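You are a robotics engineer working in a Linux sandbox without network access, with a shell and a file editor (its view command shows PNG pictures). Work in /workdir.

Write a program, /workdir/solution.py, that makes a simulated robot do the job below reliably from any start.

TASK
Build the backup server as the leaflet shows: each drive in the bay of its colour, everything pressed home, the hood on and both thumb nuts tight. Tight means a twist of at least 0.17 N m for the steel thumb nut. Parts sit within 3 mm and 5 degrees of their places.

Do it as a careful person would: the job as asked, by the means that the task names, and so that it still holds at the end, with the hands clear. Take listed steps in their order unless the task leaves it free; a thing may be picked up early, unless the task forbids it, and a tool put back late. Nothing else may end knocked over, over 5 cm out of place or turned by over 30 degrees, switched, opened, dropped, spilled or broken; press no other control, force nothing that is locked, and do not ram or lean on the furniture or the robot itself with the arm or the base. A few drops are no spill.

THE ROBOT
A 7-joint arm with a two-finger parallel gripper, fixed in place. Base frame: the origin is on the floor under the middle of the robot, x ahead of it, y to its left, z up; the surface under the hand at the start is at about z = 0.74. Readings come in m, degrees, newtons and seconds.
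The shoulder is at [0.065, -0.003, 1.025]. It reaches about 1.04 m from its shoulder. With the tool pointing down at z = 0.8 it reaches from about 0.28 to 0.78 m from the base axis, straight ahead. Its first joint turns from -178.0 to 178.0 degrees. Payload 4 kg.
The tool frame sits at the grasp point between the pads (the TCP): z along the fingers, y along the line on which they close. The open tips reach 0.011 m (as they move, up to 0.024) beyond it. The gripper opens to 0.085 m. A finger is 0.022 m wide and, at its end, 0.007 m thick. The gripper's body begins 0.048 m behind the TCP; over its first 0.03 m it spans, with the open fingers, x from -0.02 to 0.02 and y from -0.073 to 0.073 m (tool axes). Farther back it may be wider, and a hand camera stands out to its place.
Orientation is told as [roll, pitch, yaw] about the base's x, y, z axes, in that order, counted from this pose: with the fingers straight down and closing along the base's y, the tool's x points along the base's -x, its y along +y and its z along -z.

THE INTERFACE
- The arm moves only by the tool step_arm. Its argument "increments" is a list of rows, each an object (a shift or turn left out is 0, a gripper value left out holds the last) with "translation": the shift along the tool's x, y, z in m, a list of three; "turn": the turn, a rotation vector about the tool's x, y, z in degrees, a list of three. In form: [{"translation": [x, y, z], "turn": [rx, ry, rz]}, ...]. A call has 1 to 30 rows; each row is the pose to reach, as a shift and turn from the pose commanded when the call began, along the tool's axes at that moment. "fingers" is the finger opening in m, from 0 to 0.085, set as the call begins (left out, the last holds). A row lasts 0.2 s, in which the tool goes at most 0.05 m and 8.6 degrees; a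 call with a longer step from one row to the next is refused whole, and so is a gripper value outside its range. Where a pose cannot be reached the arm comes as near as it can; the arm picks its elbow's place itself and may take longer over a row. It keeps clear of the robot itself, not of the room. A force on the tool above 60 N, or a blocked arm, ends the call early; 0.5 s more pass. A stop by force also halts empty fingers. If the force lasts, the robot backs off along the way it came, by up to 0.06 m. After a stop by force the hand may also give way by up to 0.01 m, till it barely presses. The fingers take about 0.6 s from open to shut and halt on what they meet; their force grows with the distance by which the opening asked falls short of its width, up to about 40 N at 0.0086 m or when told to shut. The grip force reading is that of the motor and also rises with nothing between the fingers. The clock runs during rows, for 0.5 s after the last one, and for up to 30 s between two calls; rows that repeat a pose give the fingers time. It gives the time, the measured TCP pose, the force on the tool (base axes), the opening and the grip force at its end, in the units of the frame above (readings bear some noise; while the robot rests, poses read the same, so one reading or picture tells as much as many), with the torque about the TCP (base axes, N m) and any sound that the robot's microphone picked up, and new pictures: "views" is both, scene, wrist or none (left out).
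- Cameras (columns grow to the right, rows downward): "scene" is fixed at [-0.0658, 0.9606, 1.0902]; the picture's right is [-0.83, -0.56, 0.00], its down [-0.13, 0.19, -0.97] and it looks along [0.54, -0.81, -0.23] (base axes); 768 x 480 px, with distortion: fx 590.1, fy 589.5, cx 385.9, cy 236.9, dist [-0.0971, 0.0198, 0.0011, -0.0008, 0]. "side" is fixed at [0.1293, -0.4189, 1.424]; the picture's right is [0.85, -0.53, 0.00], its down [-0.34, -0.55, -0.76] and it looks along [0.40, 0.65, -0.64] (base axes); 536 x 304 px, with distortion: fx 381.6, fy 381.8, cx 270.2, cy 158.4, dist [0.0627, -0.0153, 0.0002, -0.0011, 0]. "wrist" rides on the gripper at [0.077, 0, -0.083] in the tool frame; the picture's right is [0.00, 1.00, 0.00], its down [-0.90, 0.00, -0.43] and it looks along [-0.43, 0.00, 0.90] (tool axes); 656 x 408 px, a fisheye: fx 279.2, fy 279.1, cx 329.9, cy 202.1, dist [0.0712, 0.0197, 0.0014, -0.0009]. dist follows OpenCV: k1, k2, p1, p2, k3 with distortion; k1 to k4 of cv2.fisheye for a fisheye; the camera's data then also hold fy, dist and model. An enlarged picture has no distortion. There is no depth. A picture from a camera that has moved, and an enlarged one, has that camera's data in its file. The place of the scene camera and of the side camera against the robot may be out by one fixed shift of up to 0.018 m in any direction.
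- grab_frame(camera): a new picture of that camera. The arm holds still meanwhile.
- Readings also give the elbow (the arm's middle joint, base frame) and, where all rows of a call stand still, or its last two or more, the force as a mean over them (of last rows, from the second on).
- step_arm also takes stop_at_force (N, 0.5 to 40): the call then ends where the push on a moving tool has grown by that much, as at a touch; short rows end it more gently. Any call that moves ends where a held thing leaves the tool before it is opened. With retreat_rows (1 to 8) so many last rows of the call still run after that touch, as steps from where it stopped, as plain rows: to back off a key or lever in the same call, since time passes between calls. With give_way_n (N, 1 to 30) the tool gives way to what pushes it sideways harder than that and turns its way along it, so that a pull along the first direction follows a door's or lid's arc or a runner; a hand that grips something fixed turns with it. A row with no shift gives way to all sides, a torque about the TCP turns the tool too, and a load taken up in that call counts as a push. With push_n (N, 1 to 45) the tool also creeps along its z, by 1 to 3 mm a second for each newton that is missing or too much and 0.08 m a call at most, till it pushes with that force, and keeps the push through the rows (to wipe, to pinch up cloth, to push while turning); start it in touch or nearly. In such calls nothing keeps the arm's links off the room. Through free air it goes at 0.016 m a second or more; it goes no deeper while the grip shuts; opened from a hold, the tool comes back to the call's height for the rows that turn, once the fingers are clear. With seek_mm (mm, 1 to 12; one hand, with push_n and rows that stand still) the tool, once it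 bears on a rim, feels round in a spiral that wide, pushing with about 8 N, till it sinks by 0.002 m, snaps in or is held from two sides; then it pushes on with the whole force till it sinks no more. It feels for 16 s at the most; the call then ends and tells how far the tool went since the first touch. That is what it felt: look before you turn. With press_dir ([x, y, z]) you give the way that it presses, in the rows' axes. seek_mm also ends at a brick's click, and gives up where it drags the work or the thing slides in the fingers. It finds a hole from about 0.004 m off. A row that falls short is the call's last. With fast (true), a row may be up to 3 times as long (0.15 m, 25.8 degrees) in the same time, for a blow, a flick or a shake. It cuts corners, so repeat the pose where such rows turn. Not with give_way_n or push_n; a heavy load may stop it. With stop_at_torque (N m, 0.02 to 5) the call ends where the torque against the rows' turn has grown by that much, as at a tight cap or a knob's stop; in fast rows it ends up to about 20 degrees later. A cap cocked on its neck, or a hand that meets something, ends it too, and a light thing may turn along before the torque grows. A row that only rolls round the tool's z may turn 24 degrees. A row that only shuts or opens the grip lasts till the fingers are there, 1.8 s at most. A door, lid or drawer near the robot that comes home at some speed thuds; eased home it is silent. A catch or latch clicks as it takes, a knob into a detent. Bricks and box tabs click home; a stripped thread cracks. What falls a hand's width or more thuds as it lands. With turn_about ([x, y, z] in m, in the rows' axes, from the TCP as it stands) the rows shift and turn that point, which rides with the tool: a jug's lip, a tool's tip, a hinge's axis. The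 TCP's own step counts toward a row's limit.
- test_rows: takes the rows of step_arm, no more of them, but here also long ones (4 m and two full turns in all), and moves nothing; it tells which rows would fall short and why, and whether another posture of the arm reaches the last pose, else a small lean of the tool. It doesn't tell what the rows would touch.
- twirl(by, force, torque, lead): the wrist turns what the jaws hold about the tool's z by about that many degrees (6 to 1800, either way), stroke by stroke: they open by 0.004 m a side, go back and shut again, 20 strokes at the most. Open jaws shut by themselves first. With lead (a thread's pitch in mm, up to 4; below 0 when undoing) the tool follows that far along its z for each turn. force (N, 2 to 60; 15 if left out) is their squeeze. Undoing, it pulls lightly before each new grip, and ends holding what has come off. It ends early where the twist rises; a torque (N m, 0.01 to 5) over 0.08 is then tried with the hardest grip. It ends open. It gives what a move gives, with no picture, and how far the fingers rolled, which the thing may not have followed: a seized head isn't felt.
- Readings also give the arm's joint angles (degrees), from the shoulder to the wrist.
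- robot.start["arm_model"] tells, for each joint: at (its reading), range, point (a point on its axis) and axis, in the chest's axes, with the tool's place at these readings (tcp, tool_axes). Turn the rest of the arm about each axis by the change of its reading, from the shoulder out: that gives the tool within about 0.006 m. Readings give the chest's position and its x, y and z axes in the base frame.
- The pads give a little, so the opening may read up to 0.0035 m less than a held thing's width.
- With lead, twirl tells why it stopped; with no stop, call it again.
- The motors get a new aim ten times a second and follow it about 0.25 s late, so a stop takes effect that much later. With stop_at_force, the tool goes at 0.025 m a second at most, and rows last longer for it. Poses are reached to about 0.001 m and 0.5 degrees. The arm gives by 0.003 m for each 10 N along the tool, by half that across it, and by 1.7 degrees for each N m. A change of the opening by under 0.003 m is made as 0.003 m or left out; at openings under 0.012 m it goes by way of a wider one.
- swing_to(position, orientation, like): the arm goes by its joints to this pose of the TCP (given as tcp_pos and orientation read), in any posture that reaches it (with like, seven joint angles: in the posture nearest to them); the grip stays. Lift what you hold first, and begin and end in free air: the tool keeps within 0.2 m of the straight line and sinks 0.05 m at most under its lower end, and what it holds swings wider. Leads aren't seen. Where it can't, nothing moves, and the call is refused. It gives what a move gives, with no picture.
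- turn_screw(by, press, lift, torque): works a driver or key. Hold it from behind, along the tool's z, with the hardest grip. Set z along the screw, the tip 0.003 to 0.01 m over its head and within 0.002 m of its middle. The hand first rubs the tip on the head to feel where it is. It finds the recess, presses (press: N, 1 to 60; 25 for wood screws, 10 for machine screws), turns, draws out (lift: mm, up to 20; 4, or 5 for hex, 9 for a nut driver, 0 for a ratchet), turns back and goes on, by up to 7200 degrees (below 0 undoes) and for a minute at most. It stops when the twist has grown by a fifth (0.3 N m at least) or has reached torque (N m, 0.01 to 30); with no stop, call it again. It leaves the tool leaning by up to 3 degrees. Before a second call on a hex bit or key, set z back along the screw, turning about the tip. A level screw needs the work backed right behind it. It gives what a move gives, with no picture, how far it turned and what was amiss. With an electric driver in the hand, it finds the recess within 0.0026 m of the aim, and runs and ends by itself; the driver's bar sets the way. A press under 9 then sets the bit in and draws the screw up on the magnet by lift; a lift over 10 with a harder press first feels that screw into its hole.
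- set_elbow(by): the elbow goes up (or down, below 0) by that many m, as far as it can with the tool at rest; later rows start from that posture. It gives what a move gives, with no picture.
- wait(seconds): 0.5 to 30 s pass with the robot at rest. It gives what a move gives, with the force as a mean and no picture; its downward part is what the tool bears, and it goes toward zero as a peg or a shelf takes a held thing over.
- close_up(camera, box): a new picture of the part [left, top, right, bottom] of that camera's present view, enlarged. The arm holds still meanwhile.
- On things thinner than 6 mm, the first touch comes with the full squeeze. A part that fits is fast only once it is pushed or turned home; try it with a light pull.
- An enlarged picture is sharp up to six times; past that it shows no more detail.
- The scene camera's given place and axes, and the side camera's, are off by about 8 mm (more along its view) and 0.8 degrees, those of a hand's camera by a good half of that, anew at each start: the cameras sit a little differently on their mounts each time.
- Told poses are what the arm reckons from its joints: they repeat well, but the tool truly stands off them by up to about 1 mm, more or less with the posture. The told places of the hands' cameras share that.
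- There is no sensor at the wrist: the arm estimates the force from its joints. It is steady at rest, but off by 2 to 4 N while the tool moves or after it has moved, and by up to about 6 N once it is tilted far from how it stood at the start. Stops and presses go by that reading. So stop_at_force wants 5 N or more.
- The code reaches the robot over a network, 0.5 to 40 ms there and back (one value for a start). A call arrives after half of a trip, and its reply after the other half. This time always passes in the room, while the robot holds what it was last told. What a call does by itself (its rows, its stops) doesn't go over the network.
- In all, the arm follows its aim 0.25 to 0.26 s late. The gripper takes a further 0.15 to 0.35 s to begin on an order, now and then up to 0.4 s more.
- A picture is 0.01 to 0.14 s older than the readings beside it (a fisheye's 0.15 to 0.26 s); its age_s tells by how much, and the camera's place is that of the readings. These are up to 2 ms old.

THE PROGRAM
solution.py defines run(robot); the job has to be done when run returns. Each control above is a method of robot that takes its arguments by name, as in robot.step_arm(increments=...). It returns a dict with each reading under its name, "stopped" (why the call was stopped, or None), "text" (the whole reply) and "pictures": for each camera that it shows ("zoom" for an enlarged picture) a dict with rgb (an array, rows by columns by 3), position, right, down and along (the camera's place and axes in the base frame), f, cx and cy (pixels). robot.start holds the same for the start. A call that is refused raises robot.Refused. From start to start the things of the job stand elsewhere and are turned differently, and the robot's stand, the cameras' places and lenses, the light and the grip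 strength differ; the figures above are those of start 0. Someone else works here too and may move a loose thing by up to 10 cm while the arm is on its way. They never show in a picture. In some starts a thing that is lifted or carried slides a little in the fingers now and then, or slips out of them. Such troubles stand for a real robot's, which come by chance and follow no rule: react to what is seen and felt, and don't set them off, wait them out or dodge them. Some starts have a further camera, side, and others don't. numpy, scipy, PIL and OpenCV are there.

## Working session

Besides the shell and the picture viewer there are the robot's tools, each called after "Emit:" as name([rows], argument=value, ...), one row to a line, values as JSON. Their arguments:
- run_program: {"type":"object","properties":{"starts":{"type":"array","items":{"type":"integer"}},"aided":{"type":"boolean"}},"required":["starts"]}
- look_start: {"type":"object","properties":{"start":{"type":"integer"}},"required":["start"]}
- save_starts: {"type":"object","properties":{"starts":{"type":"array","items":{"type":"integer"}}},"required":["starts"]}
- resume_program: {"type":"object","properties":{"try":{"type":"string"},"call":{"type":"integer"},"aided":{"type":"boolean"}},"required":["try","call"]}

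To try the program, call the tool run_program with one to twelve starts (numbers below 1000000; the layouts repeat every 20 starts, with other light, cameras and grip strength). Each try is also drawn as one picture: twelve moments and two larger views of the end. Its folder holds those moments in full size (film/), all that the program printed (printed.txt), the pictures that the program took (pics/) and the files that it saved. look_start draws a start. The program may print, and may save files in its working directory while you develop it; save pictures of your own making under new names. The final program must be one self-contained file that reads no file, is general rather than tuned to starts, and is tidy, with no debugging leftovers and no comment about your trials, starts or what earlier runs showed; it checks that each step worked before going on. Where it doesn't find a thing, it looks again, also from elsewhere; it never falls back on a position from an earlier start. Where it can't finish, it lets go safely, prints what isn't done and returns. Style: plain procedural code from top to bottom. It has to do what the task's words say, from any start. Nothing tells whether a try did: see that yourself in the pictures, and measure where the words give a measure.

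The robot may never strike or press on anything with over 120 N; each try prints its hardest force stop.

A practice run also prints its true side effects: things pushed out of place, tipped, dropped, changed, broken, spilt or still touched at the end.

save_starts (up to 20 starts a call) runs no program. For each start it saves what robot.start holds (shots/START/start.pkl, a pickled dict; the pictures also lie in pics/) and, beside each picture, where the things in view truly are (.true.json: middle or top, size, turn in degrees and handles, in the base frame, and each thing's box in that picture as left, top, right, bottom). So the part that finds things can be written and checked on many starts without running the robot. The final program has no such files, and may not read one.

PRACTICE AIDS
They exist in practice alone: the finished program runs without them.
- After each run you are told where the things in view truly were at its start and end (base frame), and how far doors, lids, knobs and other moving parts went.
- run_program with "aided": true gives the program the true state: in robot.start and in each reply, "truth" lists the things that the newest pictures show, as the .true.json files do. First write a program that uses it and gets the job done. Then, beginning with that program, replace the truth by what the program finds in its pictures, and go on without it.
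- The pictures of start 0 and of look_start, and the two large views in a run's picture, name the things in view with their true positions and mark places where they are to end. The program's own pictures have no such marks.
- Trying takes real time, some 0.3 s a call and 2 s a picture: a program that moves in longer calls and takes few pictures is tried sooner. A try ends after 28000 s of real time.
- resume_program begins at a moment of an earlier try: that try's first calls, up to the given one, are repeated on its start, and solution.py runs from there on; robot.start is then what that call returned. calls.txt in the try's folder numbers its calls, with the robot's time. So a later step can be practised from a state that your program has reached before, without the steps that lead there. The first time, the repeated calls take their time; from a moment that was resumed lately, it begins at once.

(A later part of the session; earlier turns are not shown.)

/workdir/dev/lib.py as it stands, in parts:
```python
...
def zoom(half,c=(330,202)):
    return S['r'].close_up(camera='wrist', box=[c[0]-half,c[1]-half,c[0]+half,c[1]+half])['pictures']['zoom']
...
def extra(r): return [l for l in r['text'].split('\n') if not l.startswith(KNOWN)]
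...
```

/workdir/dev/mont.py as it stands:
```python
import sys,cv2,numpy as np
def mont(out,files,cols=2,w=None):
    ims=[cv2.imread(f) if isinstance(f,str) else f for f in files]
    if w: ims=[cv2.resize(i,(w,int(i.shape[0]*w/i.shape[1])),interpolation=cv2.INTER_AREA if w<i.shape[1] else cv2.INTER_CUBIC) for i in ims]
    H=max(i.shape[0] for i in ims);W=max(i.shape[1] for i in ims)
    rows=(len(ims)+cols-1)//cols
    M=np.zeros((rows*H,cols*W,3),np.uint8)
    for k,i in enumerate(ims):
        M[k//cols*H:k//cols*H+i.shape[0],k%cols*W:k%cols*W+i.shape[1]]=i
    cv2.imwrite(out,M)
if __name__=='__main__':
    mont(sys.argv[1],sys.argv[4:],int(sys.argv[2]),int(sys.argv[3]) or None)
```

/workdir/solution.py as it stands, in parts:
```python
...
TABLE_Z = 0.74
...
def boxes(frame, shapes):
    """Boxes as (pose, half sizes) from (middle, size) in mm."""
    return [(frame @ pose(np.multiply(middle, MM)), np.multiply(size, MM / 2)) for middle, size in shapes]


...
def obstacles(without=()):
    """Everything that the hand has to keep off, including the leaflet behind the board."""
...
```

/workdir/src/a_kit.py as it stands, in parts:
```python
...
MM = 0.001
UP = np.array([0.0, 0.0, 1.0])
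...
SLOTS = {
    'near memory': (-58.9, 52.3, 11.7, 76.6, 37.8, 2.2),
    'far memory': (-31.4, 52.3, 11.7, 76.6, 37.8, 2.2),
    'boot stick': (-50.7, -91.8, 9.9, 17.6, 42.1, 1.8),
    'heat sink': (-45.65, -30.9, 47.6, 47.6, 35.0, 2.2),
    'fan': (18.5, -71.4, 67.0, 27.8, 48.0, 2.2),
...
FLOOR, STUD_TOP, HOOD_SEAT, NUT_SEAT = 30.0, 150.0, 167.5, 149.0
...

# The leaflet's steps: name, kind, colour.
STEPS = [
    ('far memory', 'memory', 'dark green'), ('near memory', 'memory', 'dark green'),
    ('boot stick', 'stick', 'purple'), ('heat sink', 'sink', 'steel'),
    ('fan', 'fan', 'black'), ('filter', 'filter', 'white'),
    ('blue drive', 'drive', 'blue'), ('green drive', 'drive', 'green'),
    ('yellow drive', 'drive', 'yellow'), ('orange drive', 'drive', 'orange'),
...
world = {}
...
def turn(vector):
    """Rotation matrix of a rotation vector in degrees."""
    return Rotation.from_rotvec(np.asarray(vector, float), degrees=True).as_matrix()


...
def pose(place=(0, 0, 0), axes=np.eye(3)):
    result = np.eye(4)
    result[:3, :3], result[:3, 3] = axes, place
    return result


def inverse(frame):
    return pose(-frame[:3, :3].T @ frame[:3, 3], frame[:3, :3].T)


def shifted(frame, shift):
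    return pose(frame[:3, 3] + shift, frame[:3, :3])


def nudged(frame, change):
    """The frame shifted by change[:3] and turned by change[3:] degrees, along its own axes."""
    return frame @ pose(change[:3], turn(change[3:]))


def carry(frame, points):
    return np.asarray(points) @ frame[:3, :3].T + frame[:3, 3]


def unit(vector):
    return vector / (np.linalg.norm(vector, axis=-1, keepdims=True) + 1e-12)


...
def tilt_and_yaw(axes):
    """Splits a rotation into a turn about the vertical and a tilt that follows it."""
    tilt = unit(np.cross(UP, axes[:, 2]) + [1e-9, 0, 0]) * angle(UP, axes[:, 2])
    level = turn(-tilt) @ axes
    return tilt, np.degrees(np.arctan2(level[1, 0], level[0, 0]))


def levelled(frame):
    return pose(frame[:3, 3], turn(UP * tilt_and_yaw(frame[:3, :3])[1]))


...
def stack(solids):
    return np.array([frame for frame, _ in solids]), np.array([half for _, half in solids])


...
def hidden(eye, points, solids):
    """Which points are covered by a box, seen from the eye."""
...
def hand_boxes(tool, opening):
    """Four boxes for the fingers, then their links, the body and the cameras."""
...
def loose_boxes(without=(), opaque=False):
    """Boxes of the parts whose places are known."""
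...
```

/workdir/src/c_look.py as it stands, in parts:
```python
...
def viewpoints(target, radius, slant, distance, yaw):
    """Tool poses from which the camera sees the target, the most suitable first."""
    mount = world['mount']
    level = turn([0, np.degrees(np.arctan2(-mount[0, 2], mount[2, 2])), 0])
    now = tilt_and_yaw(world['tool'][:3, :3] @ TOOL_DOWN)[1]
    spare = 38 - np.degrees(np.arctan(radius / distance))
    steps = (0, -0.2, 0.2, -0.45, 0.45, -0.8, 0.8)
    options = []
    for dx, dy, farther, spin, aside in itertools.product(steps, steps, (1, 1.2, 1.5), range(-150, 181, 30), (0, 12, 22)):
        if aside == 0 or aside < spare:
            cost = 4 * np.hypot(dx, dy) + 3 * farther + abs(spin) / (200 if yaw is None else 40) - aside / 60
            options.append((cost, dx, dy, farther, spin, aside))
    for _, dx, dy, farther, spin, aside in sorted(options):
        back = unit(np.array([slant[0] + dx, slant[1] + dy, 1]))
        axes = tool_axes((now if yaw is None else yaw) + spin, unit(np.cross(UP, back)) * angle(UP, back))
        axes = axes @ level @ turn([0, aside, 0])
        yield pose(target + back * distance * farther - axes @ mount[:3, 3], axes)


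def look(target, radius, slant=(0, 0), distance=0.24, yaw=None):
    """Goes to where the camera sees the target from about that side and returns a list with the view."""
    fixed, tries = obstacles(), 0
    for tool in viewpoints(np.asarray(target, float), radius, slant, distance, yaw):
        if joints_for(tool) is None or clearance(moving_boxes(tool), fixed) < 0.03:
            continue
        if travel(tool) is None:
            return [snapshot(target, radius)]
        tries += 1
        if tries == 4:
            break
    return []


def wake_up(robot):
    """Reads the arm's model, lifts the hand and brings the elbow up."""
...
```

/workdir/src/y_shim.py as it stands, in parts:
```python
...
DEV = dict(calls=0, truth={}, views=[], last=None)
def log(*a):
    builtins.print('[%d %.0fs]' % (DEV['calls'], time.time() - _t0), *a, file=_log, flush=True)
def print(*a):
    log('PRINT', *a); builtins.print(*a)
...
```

View /workdir/v/a.png

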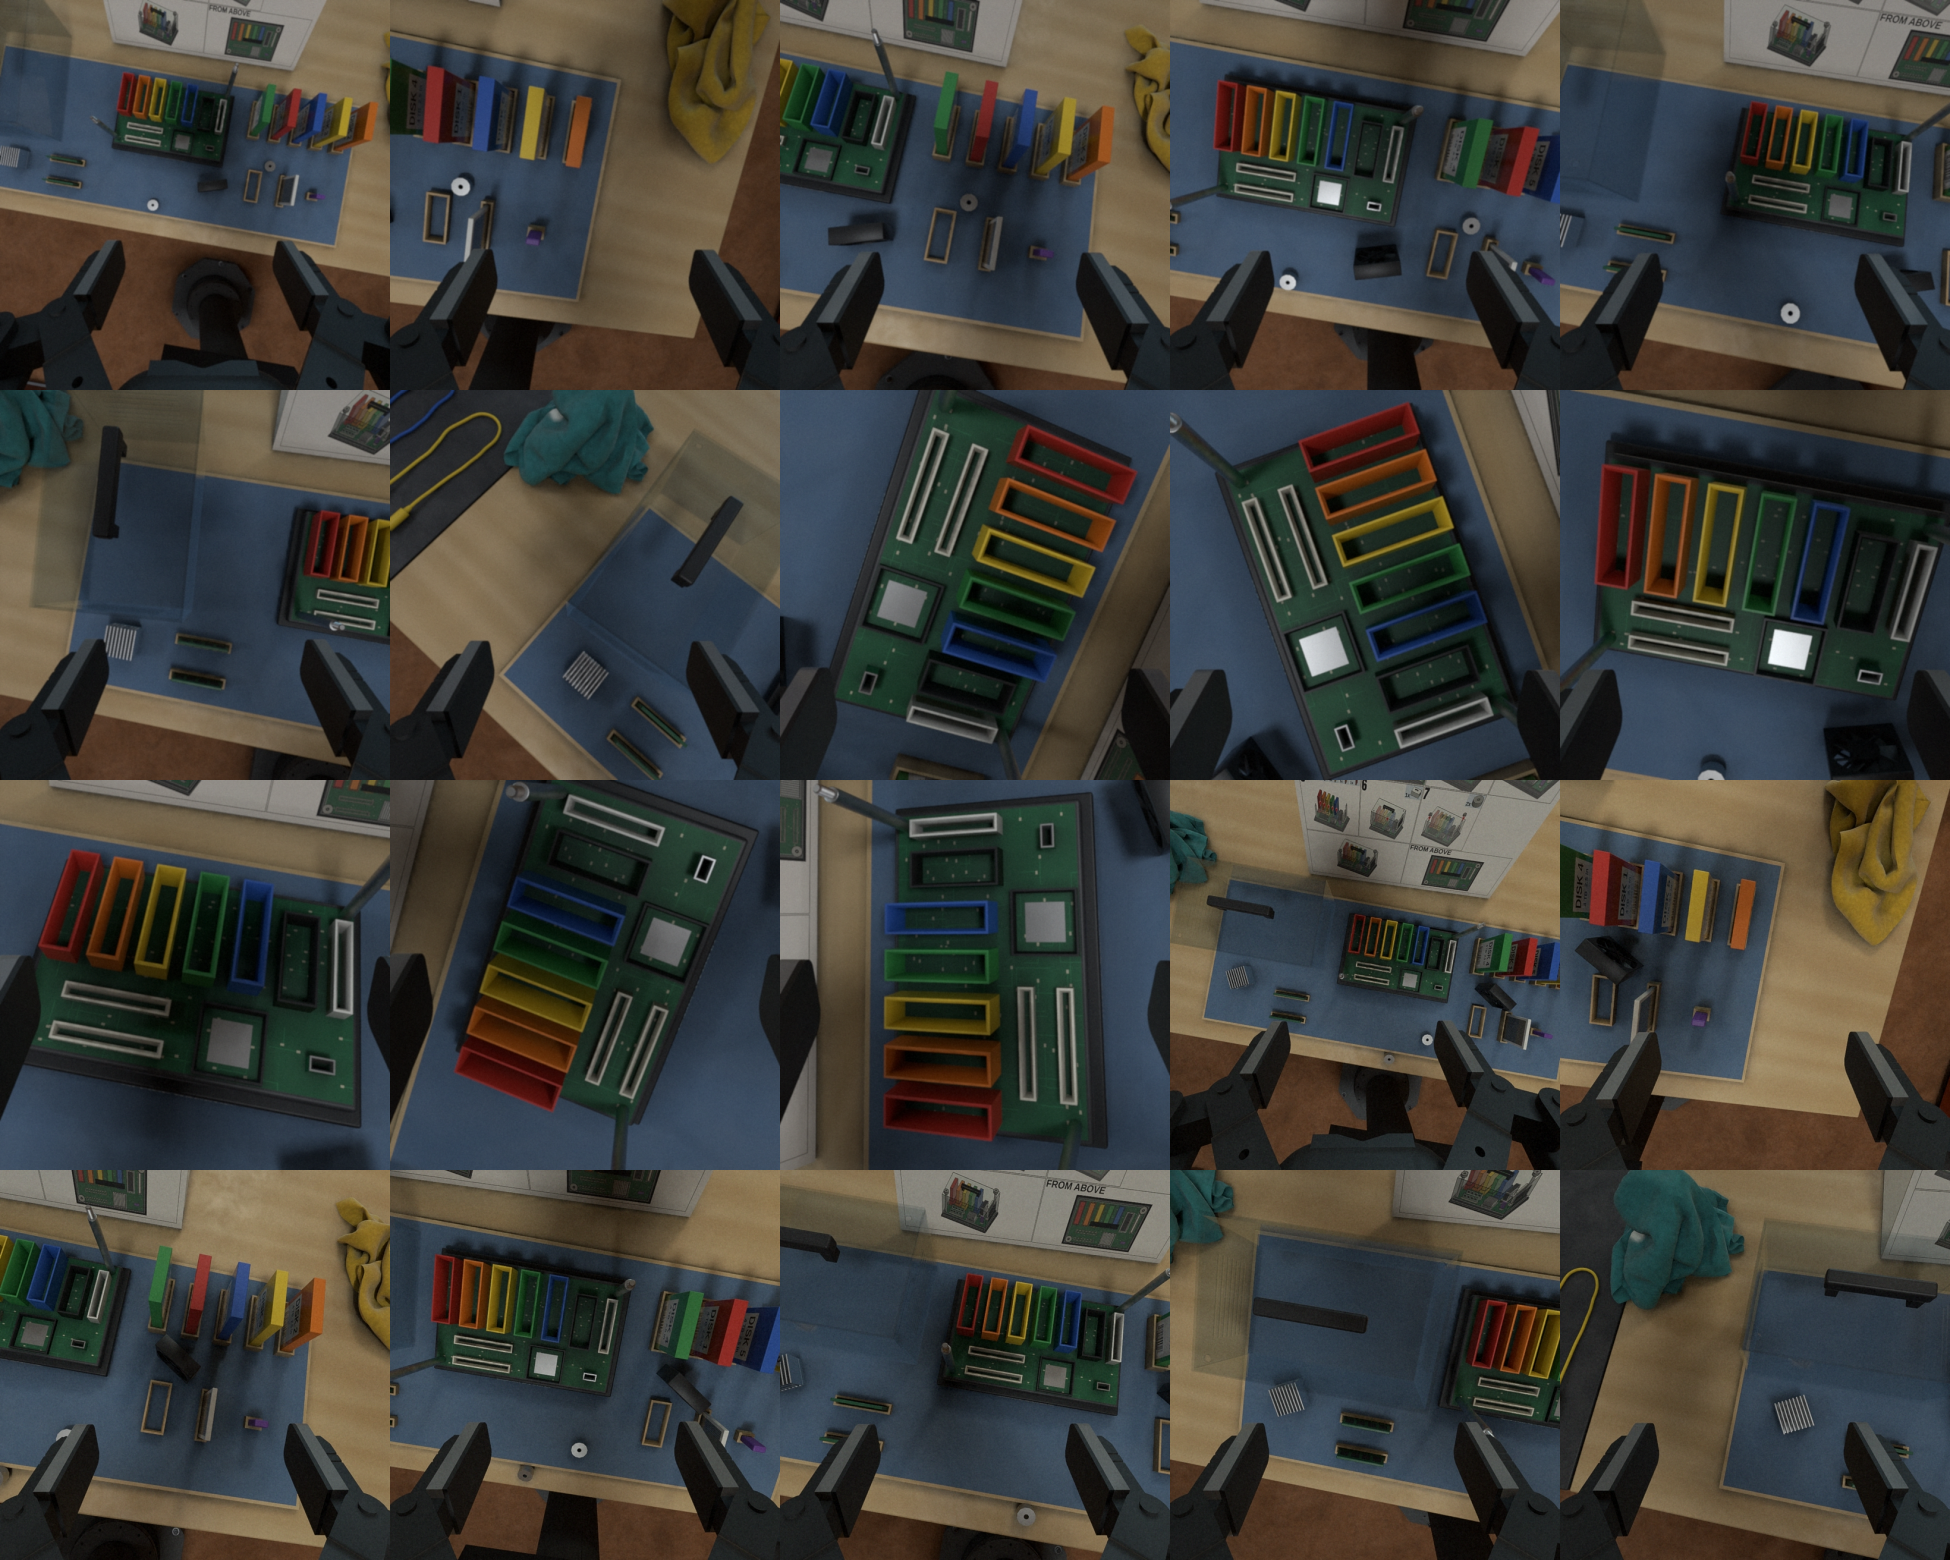

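```bash
cd /workdir && cat > src/d_fit.py <<'EOF'


# ---------------------------------------------------------------- fitting edge models to pictures

def eye_of(view):
    return nudged(view['told'], world['mount_error'])


def project(view, points, eye=None):
    local = carry(inverse(eye_of(view) if eye is None else eye), points)
    return view['f'] * local[..., :2] / np.maximum(local[..., 2:], 0.01) + view['middle']


def cached(view, key, make):
    if key not in view:
        view[key] = make()
    return view[key]


def tone(view):
    """The picture on a square-root scale, in units of its own grain."""
    def make():
        image = cv2.GaussianBlur(np.sqrt(view['rgb'].astype(np.float32) + 4), (0, 0), 0.9)
        return image / (np.median(np.linalg.norm(image[:, 2:] - image[:, :-2], axis=2)) + 0.04)
    return cached(view, 'tone', make)


def open_sight(view):
    """1 where the hand does not cover the picture."""
    def make():
        size = len(view['rgb'])
        pixels = (np.stack(np.meshgrid(np.arange(82), np.arange(82)), -1).reshape(-1, 2) + 0.5) * size / 82
        eye = eye_of(view)
        rays = carry(eye, 0.3 * np.column_stack([(pixels - view['middle']) / view['f'], np.ones(len(pixels))]))
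        free = ~hidden(eye[:3, 3], rays, hand_boxes(view['tool'], view['opening'])[:7])
        return cv2.resize(free.reshape(82, 82).astype(np.float32), (size, size))
    return cached(view, 'sight', make)


def outline(corners, normals, piece=12):
    """Edge pieces round a polygon (mm): ends and the normals of the two faces that meet there."""
    edges = []
    for a, b, normal in zip(corners, np.roll(corners, -1, axis=0), normals):
        edges += edge_pieces(a, b, *normal, piece)
    return edges


def edge_pieces(a, b, first, second, piece=12):
    length = np.linalg.norm(np.subtract(b, a))
    trim = min(0.12, 1.5 / length)
    cuts = np.linspace(trim, 1 - trim, int(length / piece) + 2)
    points = (np.asarray(a) + np.outer(cuts, np.subtract(b, a))) * MM
    return [(p, q, first, second) for p, q in zip(points, points[1:])]


def rim_edges(x, y, length, width, top, piece=20):
    corners = np.array([(x + i * length / 2, y + j * width / 2, top) for i, j in ((-1, -1), (1, -1), (1, 1), (-1, 1))])
    return outline(corners, [(UP, UP)] * 4, piece)


def box_edges(middle, size):
    edges = []
    for axis, i, j in itertools.product(range(3), (-1, 1), (-1, 1)):
        along, first, second = np.roll(np.eye(3), -axis, axis=0) * [[1], [i], [j]]
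        centre = middle + (first + second) * size / 2
        edges += edge_pieces(centre - along * size / 2, centre + along * size / 2, first, second)
    return edges


def base_edges():
    edges = rim_edges(*SLOTS['heat sink'][:2], 29.1, 29.1, FLOOR + 0.2)
    for x, y, length, width, top, wall in SLOTS.values():
        edges += rim_edges(x, y, length, width, top) + rim_edges(x, y, length - 2 * wall, width - 2 * wall, top)
    return np.array(edges)


def in_sight(view, frame, edges, cover):
    """Which edge pieces face the camera and are not covered."""
    eye = eye_of(view)[:3, 3]
    middles = carry(frame, edges[:, :2].mean(1))
    facing = np.einsum('nij,nj->ni', edges[:, 2:] @ frame[:3, :3].T, unit(eye - middles)).max(1) > 0.05
    cover = list(cover) + hand_boxes(view['tool'], view['opening'])[:7]
    ends = carry(frame, edges[:, :2])
    pixels = project(view, ends)
    inside = ((pixels > 3) & (pixels < len(view['rgb']) - 4)).all((1, 2))
    long = np.linalg.norm(pixels[:, 1] - pixels[:, 0], axis=1) > 2
    return facing & inside & long & ~hidden(eye, ends[:, 0], cover) & ~hidden(eye, ends[:, 1], cover)


def normals_of(pixels):
    along = unit(pixels[:, 1] - pixels[:, 0])
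    return np.column_stack([-along[:, 1], along[:, 0]])


def find_edges(view, pixels, reach):
    """For each edge piece, the nearby point where the picture steps most across it, and its weight."""
    normals = normals_of(pixels)
    offsets = np.arange(-reach - 1.5, reach + 1.51, 0.5)
    spots = pixels[:, :1] + (pixels[:, 1:] - pixels[:, :1]) * np.linspace(0, 1, 12)[:, None]
    grid = spots[:, :, None] + normals[:, None, None] * offsets[:, None]
    samples = cv2.remap(tone(view), grid.reshape(-1, len(offsets), 2).astype(np.float32), None, cv2.INTER_LINEAR,
                        borderMode=cv2.BORDER_REPLICATE)
    profile = samples.reshape(len(pixels), 12, len(offsets), 3).mean(1)
    step = np.linalg.norm(profile[:, 4:] - profile[:, :-4], axis=2)
    before, here, after, offsets = step[:, :-2], step[:, 1:-1], step[:, 2:], offsets[3:-3]
    merit = np.sqrt(here) * (here >= before) * (here > after) * np.exp(-(offsets / reach) ** 2)
    best = np.arange(len(pixels)), merit.argmax(1)
    shift = 0.25 * (before - after)[best] / np.minimum((before - 2 * here + after)[best], -1e-6)
    weight = (merit[best] > 0) * np.clip((here[best] - 0.7) / 2.5, 0, 1)
    return pixels.mean(1) + normals * (offsets[best[1]] + np.clip(shift, -1, 1))[:, None], weight


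def edge_marks(view, frame, edges, cover, reach):
    """The visible edge pieces of a model with the points found for them, within reach (m)."""
    ends = edges[in_sight(view, frame, edges, cover), :2]
    scale = view['f'] / np.linalg.norm(frame[:3, 3] - view['told'][:3, 3])
    if len(ends) == 0:
        return ends, np.zeros((0, 2)), np.zeros(0), scale
    return (ends, *find_edges(view, project(view, carry(frame, ends)), max(reach * scale, 2)), scale)


def misses(view, frame, marks, eye=None):
    """How far (mm) the found points lie off the model's edges."""
    ends, found, _, scale = marks
    pixels = project(view, carry(frame, ends), eye)
    return np.sum((found - pixels[:, 0]) * normals_of(pixels), axis=1) / scale / MM


def fit_edges(views, edges, guess, leeway, cover=(), reaches=(2 * MM, MM, 0.7 * MM)):
    """Refines a pose; leeway is how far each of its six freedoms (m, degrees) may be expected to be off.

    Returns the pose and the share of its visible edges that the pictures confirm."""
    change = np.zeros(6)
    for reach in reaches:
        marks = [edge_marks(view, nudged(guess, change * leeway), edges, cover, reach) for view in views]

        def residuals(trial):
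            frame = nudged(guess, trial * leeway)
            errors = np.concatenate([misses(view, frame, mark) * mark[2] for view, mark in zip(views, marks)]) / 0.25
            return np.concatenate([np.sign(errors) * np.sqrt(np.log1p(errors ** 2)), trial])
        change = least_squares(residuals, change, method='lm', max_nfev=80).x
    frame = nudged(guess, change * leeway)
    confirmed = np.concatenate([(np.abs(misses(view, frame, mark)) < 0.5) * mark[2] for view, mark in zip(views, marks)])
    return frame, confirmed.sum() / max(len(confirmed), 8)


def leeways(shift, lift, tilt, yaw):
    return np.array([shift * MM, shift * MM, lift * MM, tilt, tilt, yaw])


# ---------------------------------------------------------------- finding the base

def top_view(view, image, corner, shape, cell):
    """An image of the view laid out on the xy plane of the frame `corner`; rows follow its y."""
    to_eye = inverse(eye_of(view)) @ corner
    lens = np.array([[view['f'], 0, view['middle'][0]], [0, view['f'], view['middle'][1]], [0, 0, 1]])
    homography = lens @ np.column_stack([to_eye[:3, 0] * cell, to_eye[:3, 1] * cell, to_eye[:3, 3]])
    return cv2.warpPerspective(image, homography, shape, flags=cv2.INTER_LINEAR | cv2.WARP_INVERSE_MAP)


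def tint(rgb):
    """Colour without its brightness."""
    rgb = np.asarray(rgb, np.float32) + 8
    return rgb / rgb.sum(-1, keepdims=True)


def spot_base(view, around, span, yaws, cell):
    """The best match of the row of coloured bays near a pose, and its correlation."""
    pattern = np.zeros((int(0.25 / cell), int(0.16 / cell), 3), np.float32) + tint((25, 60, 40))
    for name, (x, y, length, width, _, _) in SLOTS.items():
        colour = world['parts'][name]['colour']
        corners = [(int((x + 80 + side * (length / 2 - 2)) * MM / cell), int((y + 125 + side * (width / 2 - 2)) * MM / cell)) for side in (-1, 1)]
        paint = PAINTS[colour] if 'drive' in name else PAINTS['white']
        cv2.rectangle(pattern, *corners, tint(paint).tolist(), max(int(5 * MM / cell), 2))
    pattern = cv2.GaussianBlur(pattern, (0, 0), 1.2)
    image = cv2.GaussianBlur(tint(view['rgb']), (0, 0), 1.5) - np.float32(1 / 3)
    shape = (int((2 * span + 0.16) / cell), int((2 * span + 0.25) / cell))
    best = (around, -1)
    for yaw in yaws:
        frame = around @ pose(axes=turn(UP * yaw))
        laid_out = top_view(view, image, frame @ pose((-span - 0.08, -span - 0.125, 0.054)), shape, cell)
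        _, score, _, (column, row) = cv2.minMaxLoc(cv2.matchTemplate(laid_out, pattern, cv2.TM_CCOEFF_NORMED))
        if score > best[1]:
            best = (frame @ pose((column * cell - span, row * cell - span, 0)), score)
    return best


def base_in_view(view, around, span):
    """The base's pose from one view, searched for near a guess, and how well its edges fit."""
    rough, _ = spot_base(view, around, span, np.arange(-6, 6.1, 1.5), 1.5 * MM)
    fits = [fit_edges([view], base_edges(), nudged(rough, [x, y, 0, 0, 0, 0]), leeways(4, 4, 0.7, 2), loose_boxes(opaque=True))
            for x, y in ((0, 0), (1.5 * MM, 1.5 * MM), (-1.5 * MM, 1.5 * MM), (1.5 * MM, -1.5 * MM), (-1.5 * MM, -1.5 * MM))]
    return max(fits, key=lambda fit: fit[1])


def calibrate(views, frames):
    """Solves for the camera's mount and the base's pose together; frames are the base's fits in each view."""
    edges, guess = base_edges(), levelled(frames[0])
    marks = [edge_marks(view, frame, edges, (), MM) for view, frame in zip(views, frames)]
    leeway = np.concatenate([leeways(5, 5, 0.6, 0.6), leeways(20, 10, 0.15, 5), np.full(3 * len(views), 0.3 * MM)])

    def residuals(trial):
        change = trial * leeway
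        errors = [misses(view, shifted(nudged(guess, change[6:12]), wobble), mark, nudged(view['told'], change[:6])) * mark[2]
                  for view, mark, wobble in zip(views, marks, change[12:].reshape(-1, 3))]
        errors = np.concatenate(errors) / 0.3
        return np.concatenate([np.sign(errors) * np.sqrt(2 * np.sqrt(1 + errors ** 2) - 2), 2 * trial])
    change = least_squares(residuals, np.zeros(len(leeway)), method='lm').x * leeway
    world['mount_error'], world['base'] = change[:6], nudged(guess, change[6:12])
    return np.abs(change[12:]).max()
EOF
python3 - <<'EOF'
s=open('/workdir/src/a_kit.py').read()
s=s.replace("# The leaflet's steps:","""PAINTS = {'red': (130, 30, 30), 'orange': (150, 75, 25), 'yellow': (150, 120, 30), 'green': (40, 100, 50),
          'blue': (35, 60, 130), 'white': (140, 140, 140)}

# The leaflet's steps:""")
open('/workdir/src/a_kit.py','w').write(s)
EOF
cat > dev/off.py <<'EOF'
import glob,pickle,json,cv2,numpy as np,time,sys,os
for f in sorted(glob.glob('/workdir/src/[a-m]_*.py')): exec(compile(open(f).read(),f,'exec'))
sys.path.insert(0,'/workdir/dev')
from mont import mont
def load(run,rgb=True):
    d=pickle.load(open(run+'/views.pkl','rb')); V=d['views']
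    fs=sorted(glob.glob(run+'/pics/*zoom.png'),key=lambda f:int(os.path.basename(f).split('_')[0]))
    fs=fs[-len(V):] if len(fs)>len(V) else fs
    for v,f in zip(V,fs):
        v['file']=f
        if rgb: v['rgb']=cv2.imread(f)[:,:,::-1].copy()
    world.clear()
    world.update(mount=d['mount'],mount_error=np.zeros(6),base=None,board=None,holders=[],shoulder=np.array([.06,0,1.025]),links=[.4208,.3143,.3095],reach=0.717,opening=.085,
        reading={'grip_width':.085},parts={name: dict(kind=kind, colour=colour, pose=None, home=False) for name, kind, colour in STEPS})
    return V
def pic(v):
    if 'rgb' not in v: v['rgb']=cv2.imread(v['file'])[:,:,::-1].copy()
    return v
def restore(v):
    world.update(v['state']); world['parts']={n:dict(p) for n,p in v['parts'].items()}; world['tool']=v['tool']
def truths(V):
    T={}
    for v in V:
        for t in v['truth'] or []: T[(t['name'],tuple(t.get('centre',())))]=t
    return list(T.values())
def draw(v,frame,edges,cover=(),col=(0,255,255),im=None,sc=1,all=False):
    if im is None: im=cv2.resize(np.clip(v['rgb'][:,:,::-1]*1.5,0,255).astype(np.uint8),None,fx=sc,fy=sc,interpolation=cv2.INTER_CUBIC)
    e=edges if all else edges[in_sight(v,frame,edges,cover)]
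    for a,b in project(v,carry(frame,e[:,:2])):
        cv2.line(im,tuple(((a+.5)*sc*16-8).astype(int)),tuple(((b+.5)*sc*16-8).astype(int)),col,1,cv2.LINE_AA,4)
    return im
def fmt(T):
    t,y=tilt_and_yaw(T[:3,:3]); return '%s yaw %.1f tilt %s'%(np.round(T[:3,3]*1000,1),y,np.round(t[:2],1))
EOF
cat > dev/t1.py <<'EOF'
exec(open('/workdir/dev/off.py').read())
for run in sorted(glob.glob(sys.argv[1])):
    V=load(run); t=time.time()
    b,s=spot_base(V[0],pose((.55,.2,.748)),0.25,range(0,360,6),3*MM); print(run,fmt(b),round(s,2),round(time.time()-t,1))
    C=V[7:13]; F=[base_in_view(v,b,0.02) for v in C]
    for f,q in F: print('  ',fmt(f),round(q,2))
    t=time.time()
    w=calibrate(C,[f for f,q in F]); print(np.round(world['mount_error']*[1e3,1e3,1e3,1,1,1],2),fmt(world['base']),round(w*1e3,2),round(time.time()-t,1))
    F=[fit_edges([v],base_edges(),world['base'],leeways(2,1,.2,.5)) for v in C]
    for f,q in F: print('  ',fmt(f),round(q,2))
    w=calibrate(C,[f for f,q in F]); print(np.round(world['mount_error']*[1e3,1e3,1e3,1,1,1],2),fmt(world['base']),round(w*1e3,2),round(time.time()-t,1))
EOF
python3 dev/t1.py 'runs/016*'
```

```text
runs/016_start1 [603. 136. 748.] yaw 0.0 tilt [0. 0.] 0.76 0.4
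   [609.  125.2 747.2] yaw 0.1 tilt [ 0.7 -0.5] 0.55
   [604.6 124.4 748.5] yaw 0.3 tilt [ 0.4 -0.7] 0.41
   [602.6 129.6 746.5] yaw -0.7 tilt [-0.6 -0.5] 0.42
   [602.8 133.  747.5] yaw 0.2 tilt [-0.2  1.9] 0.4
   [613.1 134.1 747.7] yaw 0.5 tilt [-0.5 -0.8] 0.43
   [614.2 132.1 746. ] yaw 0.5 tilt [0.5 2.1] 0.5
[ 3.57 -8.12  2.1  -0.46 -0.11 -0.43] [609.9 128.7 744.5] yaw 0.6 tilt [-0.1 -0.2] 1.45 0.3
   [610.3 128.9 744.7] yaw 0.6 tilt [ 0.  -0.3] 0.52
   [610.4 128.3 741.1] yaw 0.8 tilt [-0.4 -0.1] 0.49
   [609.  129.  742.8] yaw 0.8 tilt [-0.2  0. ] 0.49
   [610.6 129.1 742.1] yaw 0.2 tilt [-0.5 -0.2] 0.4
   [610.4 129.3 744.5] yaw 0.2 tilt [-0.6 -0.2] 0.46
   [610.  129.1 743.3] yaw 0.5 tilt [-0.2  0.1] 0.41
[ 4.98 -7.89 -0.4  -0.3  -0.36 -0.45] [610.2 129.1 744.7] yaw 0.6 tilt [-0.2  0. ] 0.64 1.2
runs/016_start9 [705. 274. 748.] yaw 0.0 tilt [0. 0.] 0.82 0.5
   [714.4 278.  743.9] yaw -0.0 tilt [ 0.2 -0.2] 0.67
   [709.8 276.6 743.2] yaw 0.0 tilt [-0.1  1.4] 0.61
   [705.9 275.4 744.8] yaw -0.4 tilt [-1.5 -0.2] 0.55
   [705.  276.5 747.5] yaw -0.1 tilt [-0.   2.9] 0.45
   [709.7 282.1 744.7] yaw -0.1 tilt [ 0.6 -0.7] 0.54
   [704.5 282.9 748.2] yaw 0.3 tilt [1.4 2.6] 0.46
[-3.03  0.26 -2.95  0.5   0.05 -0.96] [709.6 279.3 746.2] yaw 0.9 tilt [-0.1 -0.1] 1.67 0.3
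   [710.2 279.5 745.2] yaw 0.9 tilt [0.1 0.1] 0.84
   [709.5 279.8 744.9] yaw 1.0 tilt [ 0.1 -0.3] 0.79
   [708.8 279.9 744.8] yaw 0.9 tilt [ 0.1 -0.3] 0.83
   [711.3 278.5 743.5] yaw 0.7 tilt [-0.5 -0.2] 0.82
   [709.6 279.8 745.7] yaw 0.8 tilt [ 0.4 -0.6] 0.47
   [710.1 278.6 743.9] yaw 0.7 tilt [-0.5  0. ] 0.59
[-2.31 -0.99 -5.39  0.29 -0.06 -0.18] [709.7 279.7 747.1] yaw 0.2 tilt [ 0. -0.] 0.73 0.9
```

```bash
cd /workdir && cat > dev/t2.py <<'EOF'
exec(open('/workdir/dev/off.py').read())
V=load('runs/016_start1')
b=pose((.603,.136,.748))
ims=[]
for v in V[7:9]:
    f,q=base_in_view(v,b,0.02); print(v['f'],q, np.median(np.linalg.norm(tone(v)[:,2:]-tone(v)[:,:-2],axis=2)), tone(v).mean())
    ims.append(draw(v,f,base_edges(),sc=2)[200:1100,200:1100])
mont('v/a.png',ims,2)
EOF
python3 dev/t2.py
```

```text
790.3 0.5514427 0.8524946 24.663403
689.7 0.4147965 0.8373886 30.179115
```

View /workdir/v/a.png

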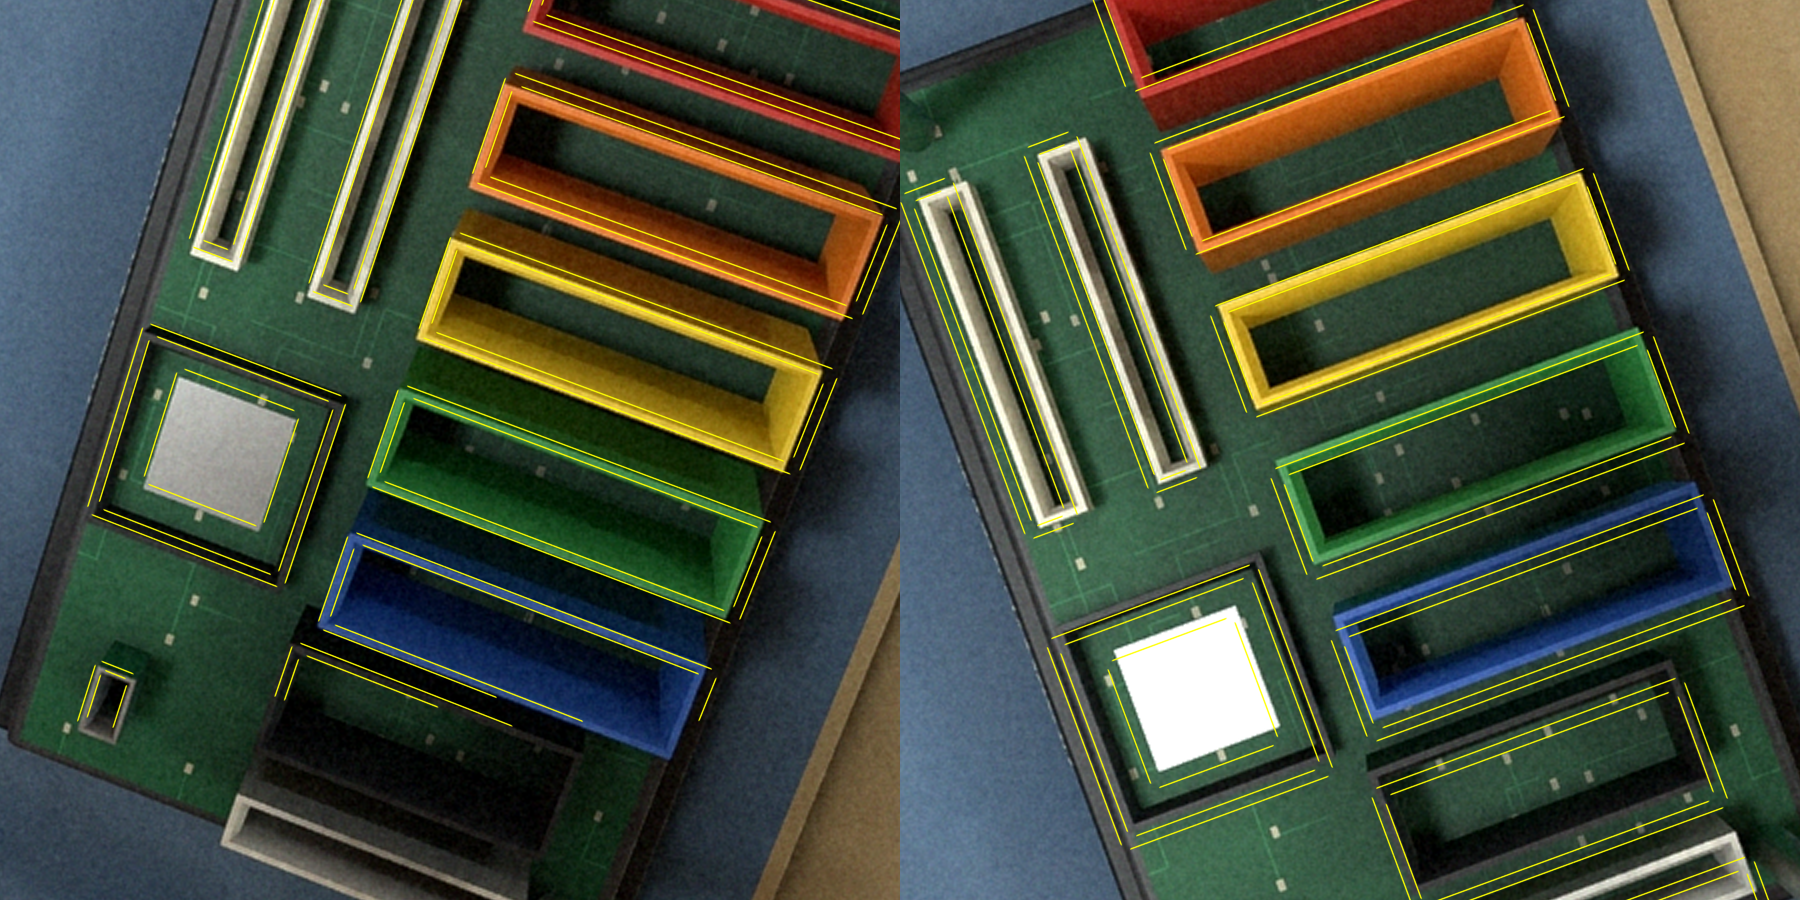

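```bash
cd /workdir && python3 - <<'EOF'
s=open('src/c_look.py').read()
s=s.replace("turn([0, aside, 0])","turn([0, -aside, 0])")
open('src/c_look.py','w').write(s)
s=open('src/d_fit.py').read()
s=s.replace('''def leeways(''','''def ridges(image, grain):
    """Edges as doubled-angle vectors, of length near 1 on a clear edge and 0 beside it."""
    dx, dy = (cv2.Sobel(image, cv2.CV_32F, *order, ksize=1) for order in ((1, 0), (0, 1)))
    xx, yy, xy = (dx * dx).sum(2), (dy * dy).sum(2), (dx * dy).sum(2)
    power = xx + yy + 1e-6
    strength = power / cv2.dilate(power, np.ones((3, 3))) / (power + grain ** 2)
    return np.dstack([(xx - yy) * strength, 2 * xy * strength])


def edge_field(view, blur):
    """The view's edges, spread over `blur` pixels."""
    sharp = cached(view, 'ridges', lambda: ridges(tone(view), 1.6) * open_sight(view)[..., None])
    blur = 2 ** (np.round(2 * np.log2(max(blur, 0.7))) / 2)
    return cached(view, blur, lambda: cv2.GaussianBlur(sharp, (0, 0), blur) * np.float32(np.hypot(1, 0.8 * blur)))


def sample(image, pixels):
    pixels = np.ascontiguousarray(pixels, np.float32)
    return cv2.remap(image, pixels, None, cv2.INTER_LINEAR)


def edge_scores(view, frames, edges, blur):
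    """For each of many poses, the summed agreement of the model's edges with the view, and their number."""
    local = (inverse(eye_of(view)) @ frames).astype(np.float32)
    vectors = np.stack([edges[:, :2].mean(1), unit(edges[:, 1] - edges[:, 0]), edges[:, 2], edges[:, 3]]).astype(np.float32)
    points, along, first, second = (np.moveaxis(local[:, :3, :3] @ vector.T, 1, 0) for vector in vectors)
    points = points + local[:, :3, 3].T[:, :, None]
    flat = points[:2] / np.maximum(points[2], 0.01)
    u, v = along[:2] - flat * along[2]
    length = np.sqrt(u * u + v * v) + 1e-6
    facing = np.clip(-8 * np.minimum((first * points).sum(0), (second * points).sum(0)) / points[2], 0, 1)
    pixels = np.moveaxis(flat, 0, 2) * view['f'] + view['middle']
    field = sample(edge_field(view, blur * view['f'] / np.median(local[:, 2, 3])), pixels)
    agreement = (field[..., 0] * (v * v - u * u) - field[..., 1] * 2 * u * v) / length
    seen = facing * sample(open_sight(view), pixels)
    return (agreement * seen).sum(1), (length * seen).sum(1)


def search(views, edges, guess, leeway, cover=(), blurs=(2 * MM, MM, 0.5 * MM), extra=None, count=500):
    """Draws poses round the guess, keeps the best and draws again, on ever sharper edges.

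    `extra` scores the poses by something else as well. Returns the best pose and its score."""
    chance = np.random.default_rng(0)
    clear = [edges[~hidden(eye_of(view)[:3, 3], carry(guess, edges[:, :2].mean(1)), cover)] for view in views]
    changes = chance.normal(size=(3 * count, 6))
    for blur in np.repeat(blurs, 3):
        frames = np.tile(np.eye(4), (len(changes), 1, 1))
        frames[:, :3, :3], frames[:, :3, 3] = turn((changes * leeway)[:, 3:]), (changes * leeway)[:, :3]
        frames = guess @ frames
        total, number = sum((np.array(edge_scores(view, frames, shown, blur)) for view, shown in zip(views, clear) if len(shown)),
                            np.zeros((2, len(frames))))
        scores = total / (number + 3) + (extra(frames, blur) if extra else 0)
        order = np.argsort(0.004 * (changes ** 2).sum(1) - scores)[:count // 10]
        best, spread = changes[order], 0.6 * np.cov(changes[order].T) + 1e-5 * np.eye(6)
        drawn = best[(chance.random(count) ** 2 * len(best)).astype(int)] + chance.multivariate_normal(np.zeros(6), spread, count)
        changes = np.concatenate([best, drawn])
    return frames[order[0]], scores[order[0]]


def leeways(''')
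i=s.index("    fits = [fit_edges([view], base_edges(), nudged(rough"); j=s.index("def calibrate")
s=s[:i]+'''    cover = loose_boxes(opaque=True)
    near, _ = search([view], base_edges(), rough, leeways(2.5, 6, 0.7, 1), cover)
    return fit_edges([view], base_edges(), near, leeways(2, 3, 0.7, 1), cover)


'''+s[j:]
s=s.replace("reaches=(2 * MM, MM, 0.7 * MM)","reaches=(MM, 0.7 * MM)")
open('src/d_fit.py','w').write(s)
EOF
python3 dev/t1.py 'runs/016*'
```

```text
runs/016_start1 [603. 136. 748.] yaw 0.0 tilt [0. 0.] 0.76 0.4
   [607.5 119.4 738.8] yaw 0.2 tilt [-0.9  0.6] 0.84
   [604.  125.2 737. ] yaw 0.3 tilt [-0.5  1. ] 0.8
   [600.3 132.4 739.6] yaw 0.1 tilt [0.4 0.7] 0.86
   [609.8 136.1 735.5] yaw 0.6 tilt [0.5 0.7] 0.82
   [611.9 140.1 739.3] yaw 0.2 tilt [ 0.5 -0.2] 0.82
   [619.2 133.3 738.7] yaw 0.3 tilt [-0.1 -0.4] 0.82
[  0.26  -3.93 -10.1    0.52   0.61  -0.07] [610.1 130.1 746.9] yaw 0.3 tilt [-0.1  0.2] 0.52 0.2
   [609.9 129.5 746.5] yaw 0.3 tilt [-0.1  0.2] 0.83
   [610.  130.5 747. ] yaw 0.4 tilt [-0.2  0.2] 0.81
   [610.4 129.9 747.1] yaw 0.3 tilt [-0.1  0.1] 0.87
   [610.2 130.2 746.6] yaw 0.4 tilt [-0.2  0.3] 0.82
   [609.6 130.1 746.8] yaw 0.3 tilt [-0.1  0.2] 0.83
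   [610.1 130.1 746.9] yaw 0.3 tilt [-0.2  0.2] 0.83
[  0.25  -3.97 -10.12   0.51   0.61  -0.09] [610.1 130.1 746.9] yaw 0.4 tilt [-0.1  0.2] 0.52 0.6
runs/016_start9 [705. 274. 748.] yaw 0.0 tilt [0. 0.] 0.82 0.4
   [714.2 277.6 743.3] yaw -0.1 tilt [-0.1 -0. ] 0.83
   [711.3 276.4 741.9] yaw 0.0 tilt [-0.3 -0.1] 0.79
   [706.  276.5 742.5] yaw -0.0 tilt [-0.2  0.1] 0.82
   [709.9 276.9 740.2] yaw -0.1 tilt [-0.2  0.3] 0.81
   [706.7 284.1 741.6] yaw -0.0 tilt [0. 0.] 0.74
   [709.2 283.7 740.9] yaw -0.0 tilt [0.2 0.3] 0.74
[-1.95 -2.58 -5.15  0.15 -0.14 -0.01] [710.1 280.4 746.8] yaw -0.0 tilt [-0.1  0. ] 0.61 0.2
   [709.6 280.8 747.1] yaw -0.1 tilt [-0.   0.1] 0.84
   [709.8 280.6 747. ] yaw 0.0 tilt [-0.1 -0. ] 0.79
   [710.2 279.8 746.6] yaw -0.0 tilt [-0. -0.] 0.83
   [710.2 280.1 746. ] yaw -0.0 tilt [-0.1  0.1] 0.81
   [710.2 280.9 746.3] yaw -0.0 tilt [-0.1 -0.1] 0.75
   [710.4 280.6 746.7] yaw -0.0 tilt [-0.   0.1] 0.74
[-1.95 -2.61 -5.15  0.14 -0.14 -0.01] [710.1 280.4 746.8] yaw -0.0 tilt [-0.1  0.1] 0.61 0.5
```

```bash
cd /workdir && python3 - <<'EOF'
s=open('src/c_look.py').read()
s=s.replace("fixed, tries = obstacles(), 0","fixed, tries = obstacles() + boxes(pose((0.6, 0, TABLE_Z)), [((0, 0, 80), (2000, 2400, 160))]), 0")
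open('src/c_look.py','w').write(s)
s=open('src/d_fit.py').read()
s=s.replace("leeways(2.5, 6, 0.7, 1), cover)","leeways(2.5, 8, 0.7, 1), cover)")
s=s.replace("leeways(5, 5, 0.6, 0.6)","leeways(6, 8, 0.6, 0.6)")
s+='''

def find_base():
    """Finds the base, from further places if need be, and calibrates the camera on it."""
    for x, y in ((0.57, 0.2), (0.55, -0.2), (0.45, 0.55), (0.4, -0.5), (0.7, 0.1)):
        for view in look((x, y, TABLE_Z + 0.04), 0.34, distance=0.45, yaw=180):
            rough, score = spot_base(view, pose((x, y, TABLE_Z + 0.008)), 0.27, range(0, 360, 6), 3 * MM)
            if score > 0.55 and calibrate_on(rough):
                return True
    return False


def calibrate_on(rough):
    world['base'], world['board'] = rough, rough @ pose((-0.05, 0, 0))
    views, frames = [], []
    for slant, yaw in (((0.3, 0), 180), ((-0.3, 0), 180), ((0, 0.4), 280), ((0, 0), 250), ((0, -0.4), 110), ((-0.3, -0.1), 60)):
        for view in look(carry(rough, (0, 0, 0.045)), 0.12, slant, 0.28, yaw):
            frame, quality = base_in_view(view, rough, 0.03)
            if quality > 0.55:
                views.append(view)
                frames.append(frame)
    if len(views) >= 4 and calibrate(views, frames) < 2 * MM:
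        world['board'] = levelled(world['base']) @ pose((-0.05, 0, 0))
        return True
    world.update(base=None, mount_error=np.zeros(6))
    return False


def survey():
    """Overlapping views of the whole board."""
    views = []
    for k, y in enumerate(np.linspace(0.43, -0.43, 7)):
        views += look(carry(world['board'], (-0.03, y, 0)), 0.27, (0.1 + 0.17 * (-1) ** k, -0.3 * y), 0.42, 180)
    return views
'''
open('src/d_fit.py','w').write(s)
EOF
cat > src/x_survey.py <<'EOF'

def run(robot):
    wake_up(robot)
    log('base', find_base(), world['base'][:3, 3], world['mount_error'])
    survey()
    seen = {(t['name'], tuple(t.get('centre', ()))): t for v in DEV['views'] for t in v['truth']}
    for t in sorted(seen.values(), key=lambda t: t.get('centre', [0, 0])[1]):
        if any(k in t['name'] for k in ('nut', 'fan', 'hood', 'sink', 'memory', 'stick', 'filter', 'blue disk', 'green disk')):
            c = np.array(t['centre']) + (UP * 0.07 if 'hood' in t['name'] else 0)
            for slant in ((0.3, 0.2), (-0.1, -0.3)):
                look(c, 0.075 if ('disk' in t['name'] or 'hood' in t['name']) else 0.055, slant)
EOF
cat > build.sh <<'EOF'
#!/bin/sh
cd /workdir; cat src/[a-m]_*.py $1 src/y_shim.py > solution.py
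EOF
chmod +x build.sh; ./build.sh src/x_survey.py
```

```text
(no output)
```

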